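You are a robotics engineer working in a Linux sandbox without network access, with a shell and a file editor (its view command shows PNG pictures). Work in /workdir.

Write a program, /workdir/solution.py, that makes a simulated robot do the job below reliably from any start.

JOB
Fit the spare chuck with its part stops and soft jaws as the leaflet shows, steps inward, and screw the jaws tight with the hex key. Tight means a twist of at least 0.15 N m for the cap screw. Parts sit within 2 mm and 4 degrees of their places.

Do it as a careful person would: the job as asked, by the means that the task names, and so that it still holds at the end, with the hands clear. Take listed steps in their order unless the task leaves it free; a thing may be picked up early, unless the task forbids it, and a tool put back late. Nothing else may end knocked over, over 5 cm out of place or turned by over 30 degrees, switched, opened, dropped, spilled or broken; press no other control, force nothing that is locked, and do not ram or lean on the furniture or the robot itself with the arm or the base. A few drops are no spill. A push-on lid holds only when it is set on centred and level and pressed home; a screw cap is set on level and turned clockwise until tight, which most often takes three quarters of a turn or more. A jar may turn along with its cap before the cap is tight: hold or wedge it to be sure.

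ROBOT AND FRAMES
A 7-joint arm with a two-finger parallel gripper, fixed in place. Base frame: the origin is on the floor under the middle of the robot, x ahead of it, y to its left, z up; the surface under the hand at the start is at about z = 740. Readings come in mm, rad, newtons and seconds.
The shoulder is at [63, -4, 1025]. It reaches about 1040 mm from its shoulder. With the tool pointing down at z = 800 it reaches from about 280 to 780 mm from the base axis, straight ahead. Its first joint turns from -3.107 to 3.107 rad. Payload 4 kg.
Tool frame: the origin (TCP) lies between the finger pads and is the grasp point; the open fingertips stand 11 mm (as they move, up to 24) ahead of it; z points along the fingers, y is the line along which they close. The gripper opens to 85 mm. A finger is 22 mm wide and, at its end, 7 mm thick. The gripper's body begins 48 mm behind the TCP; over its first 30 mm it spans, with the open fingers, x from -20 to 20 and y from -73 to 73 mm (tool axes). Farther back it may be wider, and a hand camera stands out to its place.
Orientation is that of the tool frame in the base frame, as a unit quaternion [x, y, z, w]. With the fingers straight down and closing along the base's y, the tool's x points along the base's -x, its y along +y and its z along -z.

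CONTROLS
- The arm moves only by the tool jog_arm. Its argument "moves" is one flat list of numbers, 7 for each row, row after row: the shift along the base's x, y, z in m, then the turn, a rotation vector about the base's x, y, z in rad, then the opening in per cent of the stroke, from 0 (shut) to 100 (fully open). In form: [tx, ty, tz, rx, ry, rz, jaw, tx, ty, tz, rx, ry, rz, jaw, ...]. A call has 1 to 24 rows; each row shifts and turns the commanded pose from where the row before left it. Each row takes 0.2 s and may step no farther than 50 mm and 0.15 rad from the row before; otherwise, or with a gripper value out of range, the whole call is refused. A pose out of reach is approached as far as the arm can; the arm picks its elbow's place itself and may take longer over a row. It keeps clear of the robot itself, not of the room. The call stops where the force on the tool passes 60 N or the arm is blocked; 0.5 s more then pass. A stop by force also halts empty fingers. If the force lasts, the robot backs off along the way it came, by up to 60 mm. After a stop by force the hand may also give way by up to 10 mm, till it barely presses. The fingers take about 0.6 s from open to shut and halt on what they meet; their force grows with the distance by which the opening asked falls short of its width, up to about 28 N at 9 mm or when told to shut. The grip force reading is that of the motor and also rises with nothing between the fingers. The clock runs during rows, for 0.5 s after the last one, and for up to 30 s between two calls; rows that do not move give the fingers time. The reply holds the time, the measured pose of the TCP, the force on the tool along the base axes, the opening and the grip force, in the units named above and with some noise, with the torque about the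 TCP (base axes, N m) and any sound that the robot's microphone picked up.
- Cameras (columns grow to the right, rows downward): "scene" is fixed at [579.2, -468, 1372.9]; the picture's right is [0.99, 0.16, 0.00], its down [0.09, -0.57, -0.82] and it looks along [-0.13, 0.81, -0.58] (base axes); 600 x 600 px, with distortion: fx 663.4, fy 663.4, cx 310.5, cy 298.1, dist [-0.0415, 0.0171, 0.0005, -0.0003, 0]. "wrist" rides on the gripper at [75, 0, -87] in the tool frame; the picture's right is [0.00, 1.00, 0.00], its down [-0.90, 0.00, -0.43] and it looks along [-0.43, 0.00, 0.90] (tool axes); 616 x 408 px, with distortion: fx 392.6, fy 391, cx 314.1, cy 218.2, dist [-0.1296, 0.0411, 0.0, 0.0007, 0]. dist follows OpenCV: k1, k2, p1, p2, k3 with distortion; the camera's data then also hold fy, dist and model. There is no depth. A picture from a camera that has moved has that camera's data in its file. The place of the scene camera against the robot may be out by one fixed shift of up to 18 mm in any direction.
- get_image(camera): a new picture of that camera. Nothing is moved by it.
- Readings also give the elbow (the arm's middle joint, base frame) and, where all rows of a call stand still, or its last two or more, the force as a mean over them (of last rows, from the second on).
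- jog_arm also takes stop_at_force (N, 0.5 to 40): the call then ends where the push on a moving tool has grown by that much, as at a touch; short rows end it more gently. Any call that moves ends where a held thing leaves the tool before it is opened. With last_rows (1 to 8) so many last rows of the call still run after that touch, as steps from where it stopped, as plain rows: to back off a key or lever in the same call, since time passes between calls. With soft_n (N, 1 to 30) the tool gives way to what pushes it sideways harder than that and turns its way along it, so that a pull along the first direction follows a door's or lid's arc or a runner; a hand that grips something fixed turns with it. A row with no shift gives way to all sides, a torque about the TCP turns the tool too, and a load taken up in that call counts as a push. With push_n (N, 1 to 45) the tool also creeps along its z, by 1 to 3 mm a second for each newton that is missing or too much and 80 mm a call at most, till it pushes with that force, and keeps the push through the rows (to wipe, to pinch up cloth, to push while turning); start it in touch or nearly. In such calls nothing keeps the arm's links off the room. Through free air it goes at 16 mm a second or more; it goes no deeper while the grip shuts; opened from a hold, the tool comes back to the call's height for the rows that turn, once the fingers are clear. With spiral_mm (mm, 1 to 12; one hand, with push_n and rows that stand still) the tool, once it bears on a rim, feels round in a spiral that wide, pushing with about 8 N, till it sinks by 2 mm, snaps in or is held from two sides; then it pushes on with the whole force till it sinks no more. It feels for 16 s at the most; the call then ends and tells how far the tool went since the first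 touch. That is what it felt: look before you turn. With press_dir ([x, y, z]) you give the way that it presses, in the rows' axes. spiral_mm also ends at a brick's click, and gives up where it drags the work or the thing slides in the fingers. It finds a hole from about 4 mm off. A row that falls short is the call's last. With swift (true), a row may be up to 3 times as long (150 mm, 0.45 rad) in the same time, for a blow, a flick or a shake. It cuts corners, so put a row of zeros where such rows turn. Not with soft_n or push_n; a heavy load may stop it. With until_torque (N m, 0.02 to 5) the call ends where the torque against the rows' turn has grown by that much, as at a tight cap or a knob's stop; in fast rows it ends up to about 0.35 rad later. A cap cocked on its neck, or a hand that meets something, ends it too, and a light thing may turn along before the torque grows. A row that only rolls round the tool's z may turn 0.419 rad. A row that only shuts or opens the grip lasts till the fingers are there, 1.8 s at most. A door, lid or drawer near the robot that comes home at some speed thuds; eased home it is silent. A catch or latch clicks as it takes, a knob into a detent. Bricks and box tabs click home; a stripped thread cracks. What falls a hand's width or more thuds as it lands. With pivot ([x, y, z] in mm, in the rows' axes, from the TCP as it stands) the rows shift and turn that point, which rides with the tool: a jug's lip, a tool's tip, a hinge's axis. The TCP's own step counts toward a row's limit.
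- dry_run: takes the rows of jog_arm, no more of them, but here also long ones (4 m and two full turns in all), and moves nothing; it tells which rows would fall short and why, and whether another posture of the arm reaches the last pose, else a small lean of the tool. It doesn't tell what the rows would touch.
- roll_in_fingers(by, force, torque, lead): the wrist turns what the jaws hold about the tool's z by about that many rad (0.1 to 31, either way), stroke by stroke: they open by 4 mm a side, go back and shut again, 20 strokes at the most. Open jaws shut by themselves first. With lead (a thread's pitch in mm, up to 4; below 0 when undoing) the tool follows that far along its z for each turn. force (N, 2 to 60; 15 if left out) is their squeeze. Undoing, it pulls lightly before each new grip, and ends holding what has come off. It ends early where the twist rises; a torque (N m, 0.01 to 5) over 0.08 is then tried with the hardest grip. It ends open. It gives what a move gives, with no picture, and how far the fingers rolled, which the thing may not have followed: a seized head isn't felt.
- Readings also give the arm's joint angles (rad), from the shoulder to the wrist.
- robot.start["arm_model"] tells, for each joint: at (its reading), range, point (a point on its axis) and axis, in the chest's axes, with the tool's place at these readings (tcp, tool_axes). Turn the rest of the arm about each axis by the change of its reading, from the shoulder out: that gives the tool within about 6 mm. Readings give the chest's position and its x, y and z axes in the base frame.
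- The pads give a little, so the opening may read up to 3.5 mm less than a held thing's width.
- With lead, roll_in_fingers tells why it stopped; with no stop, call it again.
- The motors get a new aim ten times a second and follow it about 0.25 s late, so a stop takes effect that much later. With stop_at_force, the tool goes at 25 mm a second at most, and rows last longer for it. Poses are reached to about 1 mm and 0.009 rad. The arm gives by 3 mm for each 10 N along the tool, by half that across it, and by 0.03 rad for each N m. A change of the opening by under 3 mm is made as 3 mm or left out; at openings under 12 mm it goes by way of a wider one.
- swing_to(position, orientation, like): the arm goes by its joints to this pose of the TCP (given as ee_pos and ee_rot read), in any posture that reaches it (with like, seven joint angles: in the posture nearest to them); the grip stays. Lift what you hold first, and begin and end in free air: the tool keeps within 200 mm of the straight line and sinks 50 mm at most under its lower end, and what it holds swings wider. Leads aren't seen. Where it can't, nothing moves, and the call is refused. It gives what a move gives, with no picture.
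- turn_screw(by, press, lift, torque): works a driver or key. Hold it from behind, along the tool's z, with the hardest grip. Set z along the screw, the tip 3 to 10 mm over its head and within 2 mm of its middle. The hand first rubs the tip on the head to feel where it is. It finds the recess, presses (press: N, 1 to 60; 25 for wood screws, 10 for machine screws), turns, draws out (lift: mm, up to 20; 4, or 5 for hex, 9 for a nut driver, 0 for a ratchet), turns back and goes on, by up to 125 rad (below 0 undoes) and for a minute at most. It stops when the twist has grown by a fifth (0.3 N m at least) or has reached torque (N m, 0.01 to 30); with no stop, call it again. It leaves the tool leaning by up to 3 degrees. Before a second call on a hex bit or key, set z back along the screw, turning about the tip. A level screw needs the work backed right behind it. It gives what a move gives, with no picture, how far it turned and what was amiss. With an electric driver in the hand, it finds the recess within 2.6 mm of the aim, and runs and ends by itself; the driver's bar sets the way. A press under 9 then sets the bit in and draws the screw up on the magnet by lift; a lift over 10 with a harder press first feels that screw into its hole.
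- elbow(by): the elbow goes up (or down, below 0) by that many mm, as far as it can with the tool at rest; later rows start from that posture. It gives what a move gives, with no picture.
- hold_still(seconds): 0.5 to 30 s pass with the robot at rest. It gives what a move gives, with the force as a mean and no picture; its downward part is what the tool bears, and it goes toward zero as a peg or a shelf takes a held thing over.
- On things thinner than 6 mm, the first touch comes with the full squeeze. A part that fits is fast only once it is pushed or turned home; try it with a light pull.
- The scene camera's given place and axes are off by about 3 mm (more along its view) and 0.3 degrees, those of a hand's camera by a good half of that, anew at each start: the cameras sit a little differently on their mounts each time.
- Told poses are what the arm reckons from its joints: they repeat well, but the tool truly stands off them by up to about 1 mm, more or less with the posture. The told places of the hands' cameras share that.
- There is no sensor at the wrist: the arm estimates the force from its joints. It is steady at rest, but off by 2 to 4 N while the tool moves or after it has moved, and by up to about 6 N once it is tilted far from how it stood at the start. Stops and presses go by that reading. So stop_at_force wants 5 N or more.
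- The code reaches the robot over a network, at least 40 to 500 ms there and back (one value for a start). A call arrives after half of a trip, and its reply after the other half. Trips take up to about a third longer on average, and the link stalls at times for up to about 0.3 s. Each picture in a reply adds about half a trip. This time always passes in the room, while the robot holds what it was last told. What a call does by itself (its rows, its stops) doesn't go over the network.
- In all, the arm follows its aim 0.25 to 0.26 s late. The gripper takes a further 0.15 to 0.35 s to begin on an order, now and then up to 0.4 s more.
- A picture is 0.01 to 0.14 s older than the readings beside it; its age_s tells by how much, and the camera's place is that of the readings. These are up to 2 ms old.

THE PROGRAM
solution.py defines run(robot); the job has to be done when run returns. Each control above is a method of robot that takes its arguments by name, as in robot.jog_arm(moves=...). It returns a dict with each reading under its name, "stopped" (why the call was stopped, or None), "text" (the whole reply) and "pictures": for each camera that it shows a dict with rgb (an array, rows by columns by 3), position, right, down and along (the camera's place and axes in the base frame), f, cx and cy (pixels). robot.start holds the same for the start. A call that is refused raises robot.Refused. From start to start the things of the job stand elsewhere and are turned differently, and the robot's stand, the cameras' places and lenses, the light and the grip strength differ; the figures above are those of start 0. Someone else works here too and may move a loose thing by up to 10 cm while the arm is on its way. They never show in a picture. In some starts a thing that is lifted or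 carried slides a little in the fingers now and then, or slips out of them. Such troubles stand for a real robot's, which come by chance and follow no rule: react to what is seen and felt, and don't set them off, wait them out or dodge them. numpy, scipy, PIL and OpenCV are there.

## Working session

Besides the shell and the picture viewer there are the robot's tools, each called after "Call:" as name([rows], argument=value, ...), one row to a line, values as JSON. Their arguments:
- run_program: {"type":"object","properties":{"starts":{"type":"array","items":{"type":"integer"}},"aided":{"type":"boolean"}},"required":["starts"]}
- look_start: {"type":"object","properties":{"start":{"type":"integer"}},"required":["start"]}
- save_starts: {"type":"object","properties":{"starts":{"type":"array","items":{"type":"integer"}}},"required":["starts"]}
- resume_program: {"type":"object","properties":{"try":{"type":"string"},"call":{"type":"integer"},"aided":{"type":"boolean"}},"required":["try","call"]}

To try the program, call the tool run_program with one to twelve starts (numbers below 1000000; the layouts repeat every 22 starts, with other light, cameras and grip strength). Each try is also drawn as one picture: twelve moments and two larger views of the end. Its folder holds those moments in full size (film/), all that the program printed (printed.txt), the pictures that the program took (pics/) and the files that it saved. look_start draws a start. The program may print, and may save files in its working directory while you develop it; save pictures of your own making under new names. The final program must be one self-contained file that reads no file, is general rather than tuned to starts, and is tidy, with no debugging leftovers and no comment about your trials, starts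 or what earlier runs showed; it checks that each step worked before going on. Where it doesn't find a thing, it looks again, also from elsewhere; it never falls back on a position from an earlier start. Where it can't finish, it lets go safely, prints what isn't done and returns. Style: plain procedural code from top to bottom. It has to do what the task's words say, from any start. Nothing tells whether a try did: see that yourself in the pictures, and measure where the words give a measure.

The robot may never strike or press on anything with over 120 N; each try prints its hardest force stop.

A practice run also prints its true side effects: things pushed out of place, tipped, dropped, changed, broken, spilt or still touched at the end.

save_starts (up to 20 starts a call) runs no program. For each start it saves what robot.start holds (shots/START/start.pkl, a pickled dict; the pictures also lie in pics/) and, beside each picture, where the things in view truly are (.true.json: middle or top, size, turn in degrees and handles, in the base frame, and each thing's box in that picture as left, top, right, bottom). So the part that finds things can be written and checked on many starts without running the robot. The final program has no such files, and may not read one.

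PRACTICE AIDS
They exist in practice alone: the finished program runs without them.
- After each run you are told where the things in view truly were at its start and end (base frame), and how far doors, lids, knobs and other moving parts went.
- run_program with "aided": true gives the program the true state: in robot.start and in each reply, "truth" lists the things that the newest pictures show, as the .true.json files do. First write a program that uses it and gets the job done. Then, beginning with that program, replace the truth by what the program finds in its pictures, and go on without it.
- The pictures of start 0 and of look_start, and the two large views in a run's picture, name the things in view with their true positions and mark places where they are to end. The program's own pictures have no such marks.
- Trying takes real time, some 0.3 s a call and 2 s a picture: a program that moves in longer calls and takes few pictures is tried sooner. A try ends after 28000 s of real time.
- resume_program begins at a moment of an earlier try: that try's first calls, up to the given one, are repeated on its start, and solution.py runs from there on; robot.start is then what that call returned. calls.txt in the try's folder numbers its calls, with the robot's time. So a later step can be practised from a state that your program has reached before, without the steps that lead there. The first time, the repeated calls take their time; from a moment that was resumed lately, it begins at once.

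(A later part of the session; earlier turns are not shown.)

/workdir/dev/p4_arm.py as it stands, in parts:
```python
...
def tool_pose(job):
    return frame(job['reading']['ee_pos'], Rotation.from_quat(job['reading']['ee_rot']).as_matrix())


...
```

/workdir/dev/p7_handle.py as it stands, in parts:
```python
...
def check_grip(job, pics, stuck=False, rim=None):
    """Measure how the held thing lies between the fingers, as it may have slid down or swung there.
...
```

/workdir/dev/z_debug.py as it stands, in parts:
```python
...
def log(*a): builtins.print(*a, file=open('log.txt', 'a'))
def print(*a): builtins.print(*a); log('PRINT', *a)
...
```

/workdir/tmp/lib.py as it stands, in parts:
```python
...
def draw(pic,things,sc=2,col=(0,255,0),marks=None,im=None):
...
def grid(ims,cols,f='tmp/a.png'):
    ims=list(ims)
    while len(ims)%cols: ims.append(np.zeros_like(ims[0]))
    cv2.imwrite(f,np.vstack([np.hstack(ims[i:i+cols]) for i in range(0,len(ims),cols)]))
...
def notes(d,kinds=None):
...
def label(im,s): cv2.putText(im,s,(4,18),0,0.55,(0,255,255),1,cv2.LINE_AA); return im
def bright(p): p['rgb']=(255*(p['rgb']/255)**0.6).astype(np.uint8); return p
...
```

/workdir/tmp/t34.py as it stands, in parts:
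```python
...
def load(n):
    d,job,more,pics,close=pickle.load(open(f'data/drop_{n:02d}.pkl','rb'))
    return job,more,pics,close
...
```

```bash
cd /workdir && sed -n '1180,$p' runs/046_start111/log.txt | grep -E "MOVE|LIFT|  grip|    key|anchor|sunk [0489]|PRINT|PUT|placed|seen|examined" | cut -c1-200
```

```text
  examined key mid [508.4  248.63 747.67] yaw -67.9 tilt 89.7 score 0.88 TRUE [509.0, 248.0, 748.0] yaw 112.0 tilt 90 z [740.0, 756.0] False
MOVE key   r466 cost 8.9 w70 hc1.5 | take c0.1 lean 15 open 84 span 626 | put c2.4 lean 78 open 84 span 507 -> screw block
  seen [ 0.2 -0.2 -0. ] 1.0 key mid [508.55 248.54 747.67] yaw -67.7 tilt 89.7 score 0.70 TRUE [509.0, 248.0, 748.0] yaw 112.0 tilt 90 z [740.0, 756.0]
  seen [ 0.24 -0.06 -0.  ] 1.0 key mid [508.76 248.56 747.67] yaw -67.6 tilt 89.7 score 0.76 TRUE [509.0, 248.0, 748.0] yaw 112.0 tilt 90 z [740.0, 756.0]
  grip 1 [ 0.58 -0.38  5.2 ] 0.7 tip [ 1.65 -0.28 -5.15] [0.32 0.82] 0.85
    key mid [ 826.38 -162.19  833.08] yaw -120.1 tilt 3.2 score 0.88 TRUE [827.0, -163.0, 832.0] yaw 60.0 tilt 1 z [783.0, 880.0]
  anchor screw block [-1.14  1.23 -0.02] 0.97 0.33
  sunk 0 [ 0.27 -0.12  1.69]
  anchor screw block [-1.08  0.96 -0.1 ] 0.96 0.82
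  placed [-1.81  1.41 -0.17] 0.87 key mid [ 825.58 -160.44  793.29] yaw -120.3 tilt 1.5 score 0.98 TRUE [825.0, -160.0, 793.0] yaw 60.0 tilt 0 z [746.0, 841.0]
MOVE key   r785 cost 4.8 w16 hc0 | take c3.3 lean 62 open 30 span 722 | put c1.5 lean 60 open 30 span 680 -> key block
  anchor screw block [-1.23  0.55 -0.04] 0.92 0.49
  seen [-2.25  0.66 -0.11] 0.83 key mid [ 825.51 -161.39  793.35] yaw -120.2 tilt 1.0 score 0.95 TRUE [825.0, -160.0, 793.0] yaw 60.0 tilt 0 z [746.0, 841.0]
PRINT trouble: the fingers met something
  anchor screw block [ 0.18 -0.17 -0.7 ] 0.99 2.67
MOVE key   r783 cost 5.5 w70 hc0.8 | take c0.5 lean 31 open 84 span 635 | put c0.6 lean 33 open 84 span 586 -> screw block
  anchor screw block [ 0.34  0.06 -0.18] 1.0 0.83
  seen [ 0.44  0.01 -0.18] 1.0 key mid [ 825.98 -160.74  793.21] yaw -119.9 tilt 1.3 score 1.00 TRUE [825.0, -160.0, 793.0] yaw 60.0 tilt 0 z [746.0, 841.0]
  anchor screw block [ 0.29 -0.18 -0.28] 1.0 0.82
  seen [ 0.23 -0.13 -0.28] 1.0 key mid [ 826.01 -160.9   792.92] yaw -120.0 tilt 1.4 score 0.99 TRUE [825.0, -160.0, 793.0] yaw 60.0 tilt 0 z [746.0, 841.0]
  grip 5 [0.34 0.1  1.9 ] 1.6 tip [ 2.21 -1.72 -1.75] [0.41 0.7 ] 0.78
    key mid [ 792.93 -128.99  835.91] yaw -119.8 tilt 4.5 score 0.88 TRUE [791.0, -128.0, 838.0] yaw 60.0 tilt 2 z [790.0, 887.0]
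  anchor screw block [-0.14  0.1  -0.08] 1.0 0.74
  sunk 0 [ 1.11  0.5  17.69]
  grip 3 [-0.81 -0.08  3.01] 0.3 tip [-0.29  0.26 -2.99] [0.63 0.77] 0.86
    key mid [ 791.25 -127.3   808.15] yaw -119.8 tilt 3.3 score 0.88 TRUE [790.0, -126.0, 814.0] yaw 60.0 tilt 2 z [765.0, 862.0]
  sunk 4 [ 0.81  1.51 14.54]
  grip 1 [0.04 0.   0.5 ] -0.9 tip [-1.19  0.54 -0.55] [0.9  0.71] 0.93
    key mid [ 792.17 -126.25  807.29] yaw -119.8 tilt 1.9 score 0.88 TRUE [790.0, -124.0, 814.0] yaw 60.0 tilt 4 z [765.0, 862.0]
  sunk 8 [-0.08 -1.63 13.48]
  grip 1 [ 0.78 -0.02 -0.  ] 0.2 tip [ 0.93 -0.63  0.02] [0.02 0.71] 0.96
    key mid [ 792.54 -130.09  806.75] yaw -119.9 tilt 2.8 score 0.88 TRUE [788.0, -127.0, 814.0] yaw 60.0 tilt 6 z [765.0, 862.0]
  sunk 9 [ 1.75 -0.86 13.6 ]
  grip 10 [-0.38 -0.01 -1.81] -2.1 tip [-3.03  1.67  1.72] [0.15 0.79] 0.8
    key mid [ 790.61 -127.24  839.62] yaw -119.9 tilt 1.0 score 0.88 TRUE [787.0, -125.0, 845.0] yaw 60.0 tilt 6 z [796.0, 894.0]
  anchor screw block [-0.31  0.51 -0.09] 1.0 0.76
  sunk 0 [ 0.38  0.05 19.4 ]
  grip 1 [ 0.77  0.   -0.5 ] -2.8 tip [-2.97  1.72  0.42] [0.13 0.74] 0.88
    key mid [ 791.15 -126.87  813.13] yaw -119.9 tilt 1.1 score 0.88 TRUE [790.0, -126.0, 814.0] yaw 60.0 tilt 3 z [765.0, 862.0]
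  sunk 4 [ 1.24  1.11 19.74]
  grip 1 [-0.26 -0.   -0.43] -0.4 tip [-0.8   0.45  0.4 ] [0.87 0.76] 0.99
    key mid [ 792.6  -125.54  813.23] yaw -119.8 tilt 2.7 score 0.88 TRUE [790.0, -124.0, 814.0] yaw 60.0 tilt 2 z [765.0, 862.0]
  sunk 8 [ 0.94 -2.14 19.98]
  grip 1 [ 0.24 -0.01 -0.31] -0.3 tip [-0.12  0.07  0.29] [0.94 0.76] 0.99
    key mid [ 791.95 -129.96  813.25] yaw -119.8 tilt 2.5 score 0.88 TRUE [789.0, -128.0, 814.0] yaw 60.0 tilt 3 z [765.0, 862.0]
  sunk 9 [ 2.39 -0.33 20.32]
PRINT trouble: the key does not go in
PUT DOWN key   r745 cost 0.6 w69.8 hc0 | take c0.6 lean 37 open 83.8 span 636 | put c0.6 lean 37 open 83.8 span 636 -> screw block
  grip 1 [0.24 0.02 0.26] 0.1 tip [ 0.32  0.01 -0.25] [0.86 0.77] 0.99
    key mid [ 856.4  -192.99  838.34] yaw -90.2 tilt 2.8 score 0.88 TRUE [852.0, -193.0, 838.0] yaw 90.0 tilt 3 z [790.0, 886.0]
  anchor screw block [ 0.32  0.06 -0.03] 1.0 0.38
  sunk 0 [ 0.7   0.24 19.91]
  grip 1 [-0.29  0.02 -0.09] 0.1 tip [-0.07  0.01  0.1 ] [0.78 0.76] 0.99
    key mid [ 856.7  -192.6   813.33] yaw -90.2 tilt 2.9 score 0.88 TRUE [852.0, -192.0, 814.0] yaw 90.0 tilt 3 z [765.0, 862.0]
  sunk 4 [ 2.02  1.17 19.12]
  grip 1 [ 0.53  0.01 -0.72] 0.8 tip [1.65 0.02 0.79] [0.36 0.76] 0.95
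    key mid [ 858.23 -191.29  813.38] yaw -90.2 tilt 3.7 score 0.88 TRUE [850.0, -191.0, 813.0] yaw 90.0 tilt 7 z [765.0, 862.0]
  sunk 8 [ 1.1  -1.71 18.87]
  grip 1 [-0.09  0.01 -1.23] 2.4 tip [3.45 0.01 1.48] [0.63 0.76] 0.8
    key mid [ 858.64 -194.48  813.53] yaw -90.2 tilt 5.3 score 0.88 TRUE [848.0, -194.0, 813.0] yaw 90.0 tilt 11 z [765.0, 862.0]
  sunk 9 [ 3.03 -0.29 18.81]
  grip 36 [0.42 0.02 8.29] 0.7 tip [ 1.53 -0.04 -8.23] [0.34 0.75] 0.67
    key mid [ 857.21 -192.41  829.96] yaw -90.2 tilt 3.8 score 0.88 TRUE [844.0, -192.0, 839.0] yaw 90.0 tilt 15 z [791.0, 887.0]
  anchor screw block [ 0.69 -0.25 -0.02] 0.97 0.39
  sunk 0 [ 2.97 -0.16  9.18]
  grip 36 [ 0.22 -0.    1.11] 0.8 tip [ 1.46  0.   -1.03] [0.51 0.76] 0.57
    key mid [ 859.95 -193.03  801.42] yaw -90.2 tilt 4.1 score 0.88 TRUE [845.0, -192.0, 812.0] yaw 90.0 tilt 17 z [764.0, 860.0]
  sunk 4 [1.33 1.81 6.21]
  grip 36 [ 0.12 -0.01 -0.32] -0.2 tip [-0.11  0.01  0.31] [0.6  0.75] 0.61
    key mid [ 857.95 -191.37  799.86] yaw -90.3 tilt 2.6 score 0.88 TRUE [842.0, -191.0, 811.0] yaw 90.0 tilt 21 z [764.0, 859.0]
  anchor screw block [ 1.82  0.72 -0.09] 1.0 0.74
  placed [ 2.48  1.09 -0.06] 1.0 key mid [ 854.66 -190.77  792.9 ] yaw -92.8 tilt 8.4 score 0.00
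PRINT in put_down the key did not stay in its place
  anchor screw block [ 0.3  -0.16 -0.66] 1.0 2.79
  examined key mid [ 947.87 -178.39  787.95] yaw -71.0 tilt 163.7 score 0.72 False
  examined key mid [ 944.17 -177.35  785.83] yaw 107.5 tilt 157.3 score 0.60 False
  examined key mid [ 991.56 -162.14  747.64] yaw 108.3 tilt 89.3 score 0.94 TRUE [991.0, -163.0, 748.0] yaw 108.0 tilt 90 z [740.0, 756.0] False
  examined key mid [1018.35 -187.95  749.59] yaw -38.8 tilt 90.8 score 0.89 TRUE [1018.0, -188.0, 748.0] yaw 141.0 tilt 90 z [740.0, 756.0] False
LIFT key   r1000 cost 5.1 w19 hc2.2 | take c2.9 lean 63 open 33 span 699 | put c2.9 lean 63 open 33 span 699 -> hand
  seen [-1.41  1.34 -0.  ] 1.0 key mid [1017.   -186.66  749.59] yaw -38.7 tilt 90.8 score 0.80 TRUE [1018.0, -188.0, 748.0] yaw 141.0 tilt 90 z [740.0, 756.0]
  seen [ 0.26 -0.6  -0.  ] 1.0 key mid [1017.03 -187.08  749.59] yaw -39.0 tilt 90.8 score 0.77 TRUE [1018.0, -188.0, 748.0] yaw 141.0 tilt 90 z [740.0, 756.0]
PRINT trouble: the key slipped
  examined key mid [ 993.88 -144.83  748.31] yaw 169.7 tilt 90.2 score 0.93 TRUE [993.0, -145.0, 748.0] yaw 170.0 tilt 90 z [740.0, 756.0] False
LIFT key   r947 cost 3.6 w19 hc2.2 | take c1.4 lean 46 open 33 span 690 | put c1.4 lean 46 open 33 span 690 -> hand
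  seen [-1.27  0.65 -0.  ] 0.99 key mid [ 992.71 -144.2   748.31] yaw 169.9 tilt 90.2 score 0.76 TRUE [993.0, -145.0, 748.0] yaw 170.0 tilt 90 z [740.0, 756.0]
  seen [ 0.41  0.06 -0.  ] 1.0 key mid [ 992.87 -144.09  748.31] yaw 169.6 tilt 90.2 score 0.68 TRUE [993.0, -145.0, 748.0] yaw 170.0 tilt 90 z [740.0, 756.0]
MOVE key   r946 cost 30.6 w19.9 hc0 | take c1.2 lean 45 open 33.9 span 516 | put c1.2 lean 45 open 33.9 span 516 -> table
  grip 36 [ 1.39  0.09 -0.23] 0.0 tip [0.08 1.39 0.51] [0.21 0.83] 0.75
    key mid [551.64 270.6  791.45] yaw -90.2 tilt 86.6 score 0.93 TRUE [552.0, 271.0, 791.0] yaw -91.0 tilt 86 z [780.0, 802.0]
  sunk 0 [0.32 1.38 1.19]
  examined key mid [551.91 270.01 747.57] yaw -90.6 tilt 89.8 score 0.91 TRUE [552.0, 270.0, 748.0] yaw -90.0 tilt 90 z [740.0, 756.0] False
MOVE key   r520 cost 8.8 w70 hc1.5 | take c0.1 lean 15 open 84 span 664 | put c2.4 lean 78 open 84 span 507 -> screw block
  seen [-0.16  0.01 -0.  ] 1.0 key mid [551.75 270.08 747.57] yaw -90.5 tilt 89.8 score 0.87 TRUE [552.0, 270.0, 748.0] yaw -90.0 tilt 90 z [740.0, 756.0]
  seen [ 0.28 -0.15 -0.  ] 1.0 key mid [552.03 269.99 747.57] yaw -90.4 tilt 89.8 score 0.76 TRUE [552.0, 270.0, 748.0] yaw -90.0 tilt 90 z [740.0, 756.0]
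  grip 1 [-0.53 -0.33  0.73] 0.2 tip [ 0.03  0.56 -0.72] [0.33 0.84] 0.97
    key mid [ 825.26 -160.29  837.56] yaw -120.2 tilt 3.0 score 0.91 TRUE [825.0, -160.0, 839.0] yaw -120.0 tilt 3 z [790.0, 887.0]
  anchor screw block [-0.5   0.67 -0.02] 0.94 0.37
  sunk 0 [ 0.65 -0.12 -0.72]
  anchor screw block [ 0.01  0.09 -0.12] 0.96 0.83
  placed [-0.24  0.54 -0.16] 0.86 key mid [ 824.94 -159.53  793.19] yaw -120.1 tilt 4.0 score 0.97 TRUE [825.0, -160.0, 794.0] yaw -120.0 tilt 3 z [745.0, 842.0]
MOVE key   r785 cost 4.8 w16 hc0 | take c3.3 lean 62 open 30 span 721 | put c1.5 lean 60 open 30 span 680 -> key block
  anchor screw block [-0.76 -0.51 -0.11] 0.91 0.97
  seen [-1.5  -0.22 -0.17] 0.81 key mid [ 824.43 -161.02  793.24] yaw -120.1 tilt 3.0 score 0.99 TRUE [825.0, -160.0, 794.0] yaw -120.0 tilt 3 z [745.0, 842.0]
  anchor screw block [-0.74 -0.24 -0.17] 0.83 0.97
  seen [-0.11  0.04 -0.17] 0.85 key mid [ 824.07 -161.51  793.05] yaw -119.8 tilt 3.3 score 0.92 TRUE [825.0, -160.0, 794.0] yaw -120.0 tilt 3 z [745.0, 842.0]
  grip 1 [-0.23  0.24  0.43] 0.4 tip [-0.31  0.34 -0.43] [0.83 0.65] 0.86
    key mid [988.52 -22.66 854.17] yaw 155.7 tilt 0.3 score 0.91 TRUE [990.0, -24.0, 855.0] yaw 156.0 tilt 1 z [807.0, 903.0]
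  anchor key block [-0.96  0.57 -0.14] 0.65 0.37
  sunk 0 [-0.39  0.08 -0.78]
  anchor key block [-1.09  0.74 -0.38] 0.76 0.96
  placed [-0.97  0.86 -0.38] 0.65 key mid [987.56 -22.2  793.01] yaw 155.7 tilt 0.4 score 0.97 TRUE [989.0, -23.0, 793.0] yaw 156.0 tilt 0 z [746.0, 841.0]
PRINT done
```

```bash
cd /workdir && cat > tmp/t82.py <<'EOF'
exec(open('tmp/lib.py').read())
ims=[]
for what,pics,job,more in notes('runs/046_start111',('grip',)):
    held=job['held']; tool=tool_pose(job)
    lean=np.degrees(np.arccos(-tool[2,2]))
    if held['kind']=='key' and held['width']>60 and 25<lean<45 and len(ims)<6:
        if len(ims) in (0,) or True:
            im=draw(bright(pics[0]),[held],1,(0,0,255))
            check_grip(job,pics,False,more.get('rim'))
            ims.append(label(draw(pics[0],[held],1,(0,255,0),im=im),f'lean {lean:.0f}'))
grid(ims,3)
EOF
OMP_NUM_THREADS=1 python tmp/t82.py
```

```text
(no output)
```

View /workdir/tmp/a.png

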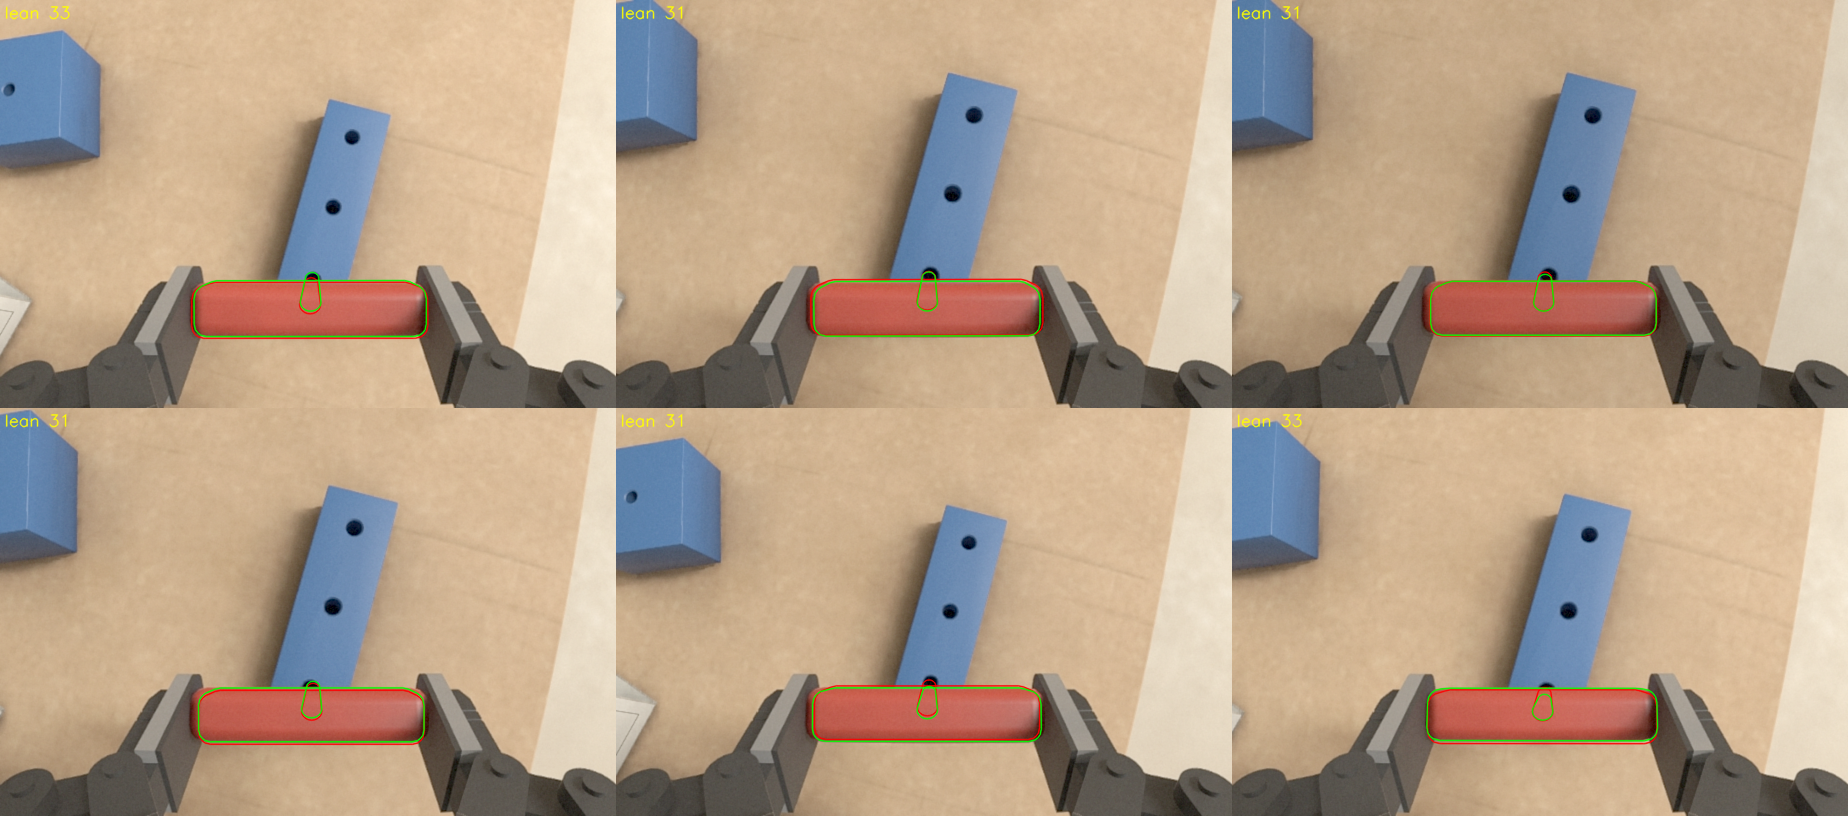

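```bash
cd /workdir && cat > tmp/t83.py <<'EOF'
import glob,re,collections,pickle,numpy as np,os
# outcome of each key insertion by hold: first 'sunk' try that got in
stats=collections.defaultdict(list)
for d in sorted(glob.glob('runs/02[5-8]_*')+glob.glob('runs/031_*')+glob.glob('runs/04[56]_*')):
    if not os.path.exists(d+'/log.txt'): continue
    L=open(d+'/log.txt').read().split('\n')
    grips={}
    with open(d+'/notes.pkl','rb') as f:
        while True:
            try: what,first,count,job,more=pickle.load(f)
            except EOFError: break
            if what=='grip': grips[first]=(job['held']['kind'],job['held']['width'],job['held']['grip'])
    cur=None;pic=0
    for l in L:
        m=re.match(r'#\d+ picture (\d+)',l)
        if m: pic=int(m[1])
        if l.startswith(('MOVE','PUT DOWN','LIFT')):
            cur=None
            if ' key ' in l[:14] and l.endswith('block'): cur={'n':0,'to':l.split('-> ')[1]}
        if cur is not None and l.startswith('  grip') and 'g' not in cur and pic in grips:
            k,w,g=grips[pic]; cur['g']=1
            ang=np.degrees(np.arctan2(g[0,2],-g[2,2]))
            stats[(w>50,int(round(ang/15)*15),cur['to'])].append(cur)
        if cur is not None and l.startswith('  sunk'): cur['n']+=1
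for k in sorted(stats): print(k,[c['n'] for c in stats[k]])
EOF
python tmp/t83.py
```

```text
(False, -60, 'key block') [1, 1]
(False, -60, 'screw block') [20, 3, 3, 8, 1]
(False, -45, 'screw block') [20]
(False, -30, 'key block') [1, 20, 20, 1, 1, 1, 1]
(False, -30, 'screw block') [1, 1, 1, 1, 1, 1, 1]
(False, -15, 'key block') [1]
(False, 0, 'key block') [1]
(False, 15, 'key block') [1]
(False, 15, 'screw block') [1, 1]
(False, 30, 'key block') [4, 1, 2, 4]
(False, 30, 'screw block') [1, 1, 1, 1]
(False, 60, 'key block') [1]
(True, -45, 'key block') [2]
(True, 0, 'key block') [1, 1, 1, 1, 1, 1, 1, 1, 1, 1, 1, 1, 1, 1, 1, 1, 1, 1, 1, 1, 1, 1, 1, 1, 1, 1, 1, 1, 1, 1, 1, 1, 1, 1, 1, 1, 1, 1, 1, 1, 1, 1, 1, 1, 1, 1, 1, 1, 1, 1, 1, 1, 1, 1]
(True, 0, 'screw block') [1, 1, 1, 1, 1, 1, 1, 1, 1, 1, 1, 2, 1, 1, 1, 1, 7, 1, 1, 1, 1, 1, 1, 1, 1, 1, 3]
(True, 15, 'key block') [2, 1, 1, 1]
(True, 15, 'screw block') [1, 1, 1, 1, 1, 1]
(True, 30, 'screw block') [20, 16]
(True, 60, 'key block') [1]
(True, 60, 'screw block') [1, 4, 1]
(True, 75, 'key block') [1, 1]
(True, 75, 'screw block') [2, 20, 1, 1]
(True, 90, 'key block') [1, 17, 1, 10]
```

```bash
cd /workdir && sed -i "s/cur={'n':0,/cur={'n':0,'d':d,'line':L.index(l),/" tmp/t83.py && cat >> tmp/t83.py <<'EOF'
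for k in sorted(stats):
    for c in stats[k]:
        if c['n']>=7 and not (k[0] and k[1]==30):
            L=open(c['d']+'/log.txt').read().split('\n')[c['line']:]
            print('==',k,c['d'],c['n']); n=0
            for l in L:
                if l.startswith(('MOVE','PUT','  grip','    key','  anchor','  sunk 0','  sunk 4')):
                    print(l[:170]); n+=1
                    if n>10: break
EOF
python tmp/t83.py | sed -n '/==/,$p'
```

```text
== (False, -60, 'screw block') runs/025_start1 20
MOVE key   r927 cost 4.4 w16 hc0 | take c1.5 lean 59 open 30 span 684 | put c1.8 lean 61 open 30 span 692 -> screw block
  anchor key block [-0.84  0.75 -0.41] 0.67 0.97
  anchor key block [-0.89 -0.25 -0.47] 0.64 0.96
  grip 10 [-0.25 -0.09  0.65] -6.2 tip [ 4.77  8.21 -0.01] [0.31 0.64] 0.45
    key mid [ 795.5  -126.11  837.6 ] yaw -119.9 tilt 7.6 score 0.82 TRUE [795.0, -126.0, 836.0] yaw 60.0 tilt 3 z [787.0, 884.0]
  anchor screw block [ 0.19 -1.07 -0.03] 1.0 0.1
  sunk 0 [-0.29  0.22 21.99]
  grip 1 [-0.32  0.02  0.01] -0.6 tip [0.67 0.95 0.02] [0.52 0.63] 0.72
    key mid [ 793.46 -128.66  815.31] yaw -120.0 tilt 3.0 score 0.82 TRUE [793.0, -129.0, 813.0] yaw 60.0 tilt 6 z [763.0, 864.0]
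  sunk 4 [ 1.38  1.81 21.5 ]
  grip 10 [-0.26 -0.13 -0.71] -0.4 tip [0.48 0.76 0.72] [0.61 0.63] 0.68
== (False, -60, 'screw block') runs/045_start111 8
MOVE key   r928 cost 4.4 w16 hc0 | take c1.5 lean 59 open 30 span 682 | put c1.8 lean 61 open 30 span 692 -> screw block
  anchor key block [-0.99  0.34 -0.4 ] 0.76 0.96
  anchor key block [-0.25  0.19 -0.54] 0.79 0.96
  grip 36 [-0.53  0.09  1.09] -6.0 tip [ 4.47  8.28 -0.5 ] [0.44 0.63] 0.59
    key mid [ 795.55 -125.07  837.94] yaw -120.0 tilt 7.3 score 0.84 TRUE [798.0, -120.0, 837.0] yaw 60.0 tilt 4 z [788.0, 887.0]
  anchor screw block [ 0.2  -1.5  -0.05] 1.0 0.07
  sunk 0 [ 0.25 -0.2  21.41]
  grip 9 [-0.13 -0.06  1.47] 1.0 tip [-0.77 -1.2  -1.49] [0.8  0.64] 0.6
    key mid [ 793.13 -130.36  813.41] yaw -119.8 tilt 2.6 score 0.84 TRUE [796.0, -125.0, 814.0] yaw 60.0 tilt 4 z [764.0, 863.0]
  sunk 4 [ 1.47  1.23 19.71]
  grip 9 [-0.24  0.   -0.8 ] -1.3 tip [0.86 2.02 0.83] [0.85 0.63] 0.64
== (False, -45, 'screw block') runs/025_start1 20
MOVE key   r747 cost 1.4 w15.9 hc0 | take c1.4 lean 55 open 29.9 span 566 | put c1.4 lean 55 open 29.9 span 566 -> screw block
  grip 10 [-0.22 -0.17 -2.47] -5.8 tip [ 7.41 -4.77  3.29] [0.5  0.63] 0.69
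    key mid [ 860.88 -195.91  841.08] yaw 150.2 tilt 8.4 score 0.82 TRUE [856.0, -193.0, 836.0] yaw -29.0 tilt 5 z [786.0, 886.0]
  anchor screw block [-0.61 -0.11 -0.02] 0.92 0.17
  sunk 0 [ 0.2   0.07 24.17]
  grip 1 [-0.23  0.04 -0.54] 0.4 tip [-0.27  0.39  0.51] [0.57 0.63] 0.81
    key mid [ 856.88 -193.77  817.99] yaw 149.9 tilt 2.7 score 0.82 TRUE [852.0, -191.0, 813.0] yaw -30.0 tilt 11 z [760.0, 866.0]
  sunk 4 [ 0.18  1.73 24.78]
  grip 1 [-0.18 -0.07 -0.22] -0.3 tip [ 0.45 -0.35  0.24] [0.84 0.62] 0.82
    key mid [ 857.15 -194.14  837.73] yaw 150.0 tilt 3.1 score 0.82 TRUE [852.0, -191.0, 833.0] yaw -30.0 tilt 11 z [779.0, 886.0]
  anchor screw block [-0.31 -0.13 -0.03] 0.81 0.27
== (False, -30, 'key block') runs/027_start0 20
MOVE key   r659 cost 1.4 w16 hc0 | take c1.0 lean 31 open 30 span 646 | put c0.4 lean 30 open 30 span 683 -> key block
  anchor screw block [-0.64  0.11 -0.18] 0.95 0.72
  anchor screw block [-0.71  0.23 -0.21] 0.86 0.7
  grip 1 [0.35 0.03 4.08] -1.3 tip [ 1.4  -0.63 -4.06] [0.56 0.65] 0.83
    key mid [776.43 260.86 852.11] yaw 146.9 tilt 1.0 score 0.97 TRUE [777.0, 261.0, 852.0] yaw -33.0 tilt 1 z [804.0, 901.0]
  anchor key block [-0.24 -0.25 -0.12] 0.36 0.97
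  sunk 0 [-0.1 -0.3 39.2]
  grip 9 [ 0.26 -0.28 -0.6 ] 0.1 tip [-0.52 -0.01  0.6 ] [0.63 0.71] 0.77
    key mid [775.71 260.9  833.49] yaw 147.0 tilt 0.2 score 0.97 TRUE [776.0, 261.0, 833.0] yaw -33.0 tilt 0 z [786.0, 881.0]
  sunk 4 [ 0.76  1.65 39.92]
  grip 9 [ 0.05 -0.13  0.09] -0.2 tip [ 0.05 -0.29 -0.09] [0.74 0.69] 0.74
== (False, -30, 'key block') runs/027_start0 20
PUT DOWN key   r762 cost 0.3 w16.1 hc0 | take c0.3 lean 27 open 30.1 span 665 | put c0.3 lean 27 open 30.1 span 665 -> key block
  grip 10 [-0.12  0.14  4.7 ] -2.1 tip [ 1.52  2.87 -4.63] [0.54 0.65] 0.81
    key mid [777.03 262.79 850.8 ] yaw -119.9 tilt 2.4 score 0.97 TRUE [777.0, 263.0, 851.0] yaw 60.0 tilt 2 z [802.0, 900.0]
  anchor key block [ 0.49  0.18 -0.21] 0.43 0.97
  sunk 0 [-0.22 -0.31 39.88]
  grip 9 [-0.05  0.1  -0.02] -0.1 tip [0.1  0.18 0.02] [0.69 0.71] 0.69
    key mid [776.69 261.36 833.39] yaw -119.9 tilt 0.1 score 0.97 TRUE [777.0, 262.0, 833.0] yaw 60.0 tilt 0 z [786.0, 881.0]
  sunk 4 [ 0.62  1.4  39.7 ]
  grip 9 [ 0.03  0.11 -0.27] 0.1 tip [-0.21 -0.02  0.27] [0.65 0.71] 0.65
    key mid [777.23 262.87 833.36] yaw -119.9 tilt 0.1 score 0.97 TRUE [778.0, 263.0, 834.0] yaw 60.0 tilt 0 z [786.0, 881.0]
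  grip 9 [ 0.1 -0.1  0.1] -0.0 tip [-0.11 -0.03 -0.1 ] [0.63 0.71] 0.68
== (True, 0, 'screw block') runs/045_start110 7
PUT DOWN key   r576 cost 0.0 w69.6 hc0 | take c0.0 lean 5 open 83.6 span 642 | put c0.0 lean 5 open 83.6 span 642 -> screw block
  grip 1 [0.1  0.1  0.62] -0.2 tip [-0.14 -0.   -0.63] [0.74 0.85] 0.89
    key mid [716.08  17.22 838.17] yaw 90.1 tilt 2.7 score 0.96 TRUE [716.0, 17.0, 840.0] yaw -90.0 tilt 3 z [792.0, 888.0]
  anchor screw block [ 1.87 -1.7  -0.07] 0.93 0.59
  sunk 0 [-0.45 -0.37 17.91]
  grip 1 [ 0.38 -0.04 -0.47] 0.3 tip [0.9  0.12 0.49] [0.9  0.86] 0.89
    key mid [718.19  15.19 811.75] yaw 90.1 tilt 2.9 score 0.96 TRUE [718.0, 15.0, 813.0] yaw -90.0 tilt 3 z [766.0, 861.0]
  sunk 4 [ 0.95  1.45 18.7 ]
  grip 1 [ 0.75  0.13 -0.98] -0.6 tip [-0.07 -0.24  0.95] [0.83 0.86] 0.84
    key mid [719.07  16.71 813.02] yaw 90.1 tilt 2.4 score 0.96 TRUE [719.0, 17.0, 813.0] yaw -90.0 tilt 3 z [765.0, 861.0]
  anchor screw block [ 1.48 -0.93  0.02] 0.97 0.85
== (True, 75, 'screw block') runs/045_start118 20
PUT DOWN key   r649 cost 2.2 w70.0 hc0 | take c2.2 lean 69 open 84.0 span 649 | put c2.2 lean 69 open 84.0 span 649 -> screw block
  grip 36 [ 1.3  -0.18  2.79] -16.5 tip [-0.09 22.97  0.93] [0.31 0.89] 0.61
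    key mid [575.07  98.4  837.2 ] yaw -0.8 tilt 17.2 score 0.84 TRUE [575.0, 102.0, 839.0] yaw 180.0 tilt 25 z [791.0, 887.0]
  anchor screw block [-0.27  0.31 -0.01] 0.93 0.22
  sunk 0 [-0.04  0.6  19.25]
  grip 9 [-0.49 -0.08 -0.43] -0.0 tip [-0.2   0.53  0.42] [0.88 0.77] 0.77
    key mid [574.55  89.26 813.09] yaw -0.3 tilt 2.7 score 0.84 TRUE [575.0, 92.0, 813.0] yaw -180.0 tilt 9 z [764.0, 863.0]
  sunk 4 [ 0.69  1.14 19.49]
  grip 9 [-0.22 -0.25 -0.09] -0.0 tip [0.17 0.26 0.09] [0.86 0.77] 0.76
    key mid [575.19  90.4  813.15] yaw -0.1 tilt 2.9 score 0.84 TRUE [575.0, 94.0, 813.0] yaw -179.0 tilt 9 z [763.0, 863.0]
  grip 9 [-0.23  0.01  0.09] -0.0 tip [-0.24  0.27 -0.11] [0.79 0.77] 0.76
== (True, 90, 'key block') runs/031_start74 17
MOVE key   r567 cost 5.6 w70 hc1.5 | take c1.1 lean 0 open 84 span 637 | put c3.0 lean 90 open 84 span 466 -> key block
  grip 4 [ 1.22 -0.03 12.7 ] 1.6 tip [  1.65   3.22 -12.66] [0.08 0.51] 0.82
    key mid [648.68 274.79 842.35] yaw -30.3 tilt 1.8 score 0.98 TRUE [649.0, 274.0, 843.0] yaw 150.0 tilt 1 z [796.0, 891.0]
  anchor key block [0. 0. 0.] 0.0 0.0
  sunk 0 [ 0.99  0.76 39.34]
  grip 1 [-0.5  -0.34 -0.13] 0.9 tip [0.06 0.98 0.15] [0.77 0.59] 0.9
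    key mid [648.13 272.81 832.7 ] yaw -29.8 tilt 1.2 score 0.98 TRUE [648.0, 270.0, 833.0] yaw 150.0 tilt 4 z [785.0, 881.0]
  sunk 4 [ 0.61  2.02 38.39]
  grip 9 [-1.72  0.21 -0.88] 1.0 tip [ 0.12 -0.4   0.9 ] [0.26 0.56] 0.78
    key mid [647.92 272.78 832.51] yaw -30.1 tilt 0.9 score 0.98 TRUE [645.0, 267.0, 833.0] yaw 150.0 tilt 11 z [785.0, 881.0]
  grip 1 [-0.41 -0.15  0.39] -1.0 tip [-1.19 -1.52 -0.37] [0.36 0.55] 0.9
== (True, 90, 'key block') runs/045_start118 10
MOVE key   r499 cost 6.1 w70 hc1.5 | take c1.5 lean 36 open 78 span 373 | put c3.1 lean 90 open 84 span 624 -> key block
  grip 36 [ 0.62  0.16 -0.49] 0.7 tip [0.41 1.61 0.5 ] [0.16 0.67] 0.36
    key mid [649.52 273.53 857.26] yaw 179.8 tilt 0.5 score 0.84 TRUE [648.0, 279.0, 854.0] yaw 0.0 tilt 3 z [806.0, 901.0]
  anchor key block [0.63 0.12 0.  ] 0.75 0.03
  sunk 0 [-0.07 -0.21 43.18]
  grip 9 [0.29 0.03 3.2 ] 0.8 tip [ 0.02  1.5  -3.18] [0.4  0.68] 0.45
    key mid [648.88 272.64 833.62] yaw -180.0 tilt 1.1 score 0.84 TRUE [648.0, 278.0, 834.0] yaw 0.0 tilt 4 z [785.0, 882.0]
  sunk 4 [ 0.49  0.13 38.34]
  grip 9 [ 1.33 -0.15 -1.21] 0.5 tip [-0.26  2.02  1.22] [0.27 0.66] 0.31
    key mid [649.48 274.71 834.06] yaw -180.0 tilt 0.4 score 0.84 TRUE [648.0, 278.0, 832.0] yaw 0.0 tilt 5 z [784.0, 881.0]
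  grip 36 [ 1.09 -0.16 -1.18] 18.9 tip [-0.54 28.72  5.84] [0.18 0.69] 0.41
```

```bash
cd /workdir; ls; wc -l dev/*; cat mk.sh; cat tmp/p48.py | head -40
```

```text
__pycache__
data
dev
final.py
lg.sh
mk.sh
pics
runs
shots
solution.py
start0
tmp
    56 dev/base.py
    27 dev/kin0.py
    13 dev/p0_head.py
   198 dev/p1_geometry.py
   322 dev/p2_vision.py
   163 dev/p3_find.py
   139 dev/p3_tumble.py
   222 dev/p4_arm.py
    72 dev/p5_survey.py
   234 dev/p6_plan.py
   399 dev/p7_handle.py
   110 dev/p8_screw.py
   117 dev/p9_job.py
    31 dev/vis.py
    54 dev/z_debug.py
  2157 total
#!/bin/sh
cat dev/p*_*.py dev/z_debug.py $1 > solution.py; python -m py_compile solution.py
exec(open('tmp/tidy1.py').read().split('rep("(12, 14')[0])
rep('''    for _ in range(2):
        path = list(swings(route(job, end), 0.33 if job['held'] else 1.2))
        for q in path:
            swing(job, q, goal if q is path[-1] else tool_at(q))
        if unlike(tool_pose(job), goal, 100) < 12 and np.abs(job['reading']['joint angles'] - end).max() < 1:
            return
    if unlike(tool_pose(job), goal, 100) > 12:
        raise RuntimeError('the hand does not get there')
''', '''    for _ in range(3):
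        path = list(swings(route(job, end), 0.33 if job['held'] else 1.2))
        for q in path:
            swing(job, q, goal if q is path[-1] else tool_at(q))
        if unlike(tool_pose(job), goal, 100) < 12 and abs(job['reading']['joint angles'][6] - end[6]) < 0.7:
            return
    raise RuntimeError('the hand does not get there')
''')
rep('''    if attempt(job, take_stock) and not all(attempt(job, persist, *step) for step in steps):''',
'''    ready = any(attempt(job, take_stock) for _ in range(2))
    if ready and not all(attempt(job, persist, *step) for step in steps):''')
for f, s in files.items(): open(f, 'w').write(s)
```

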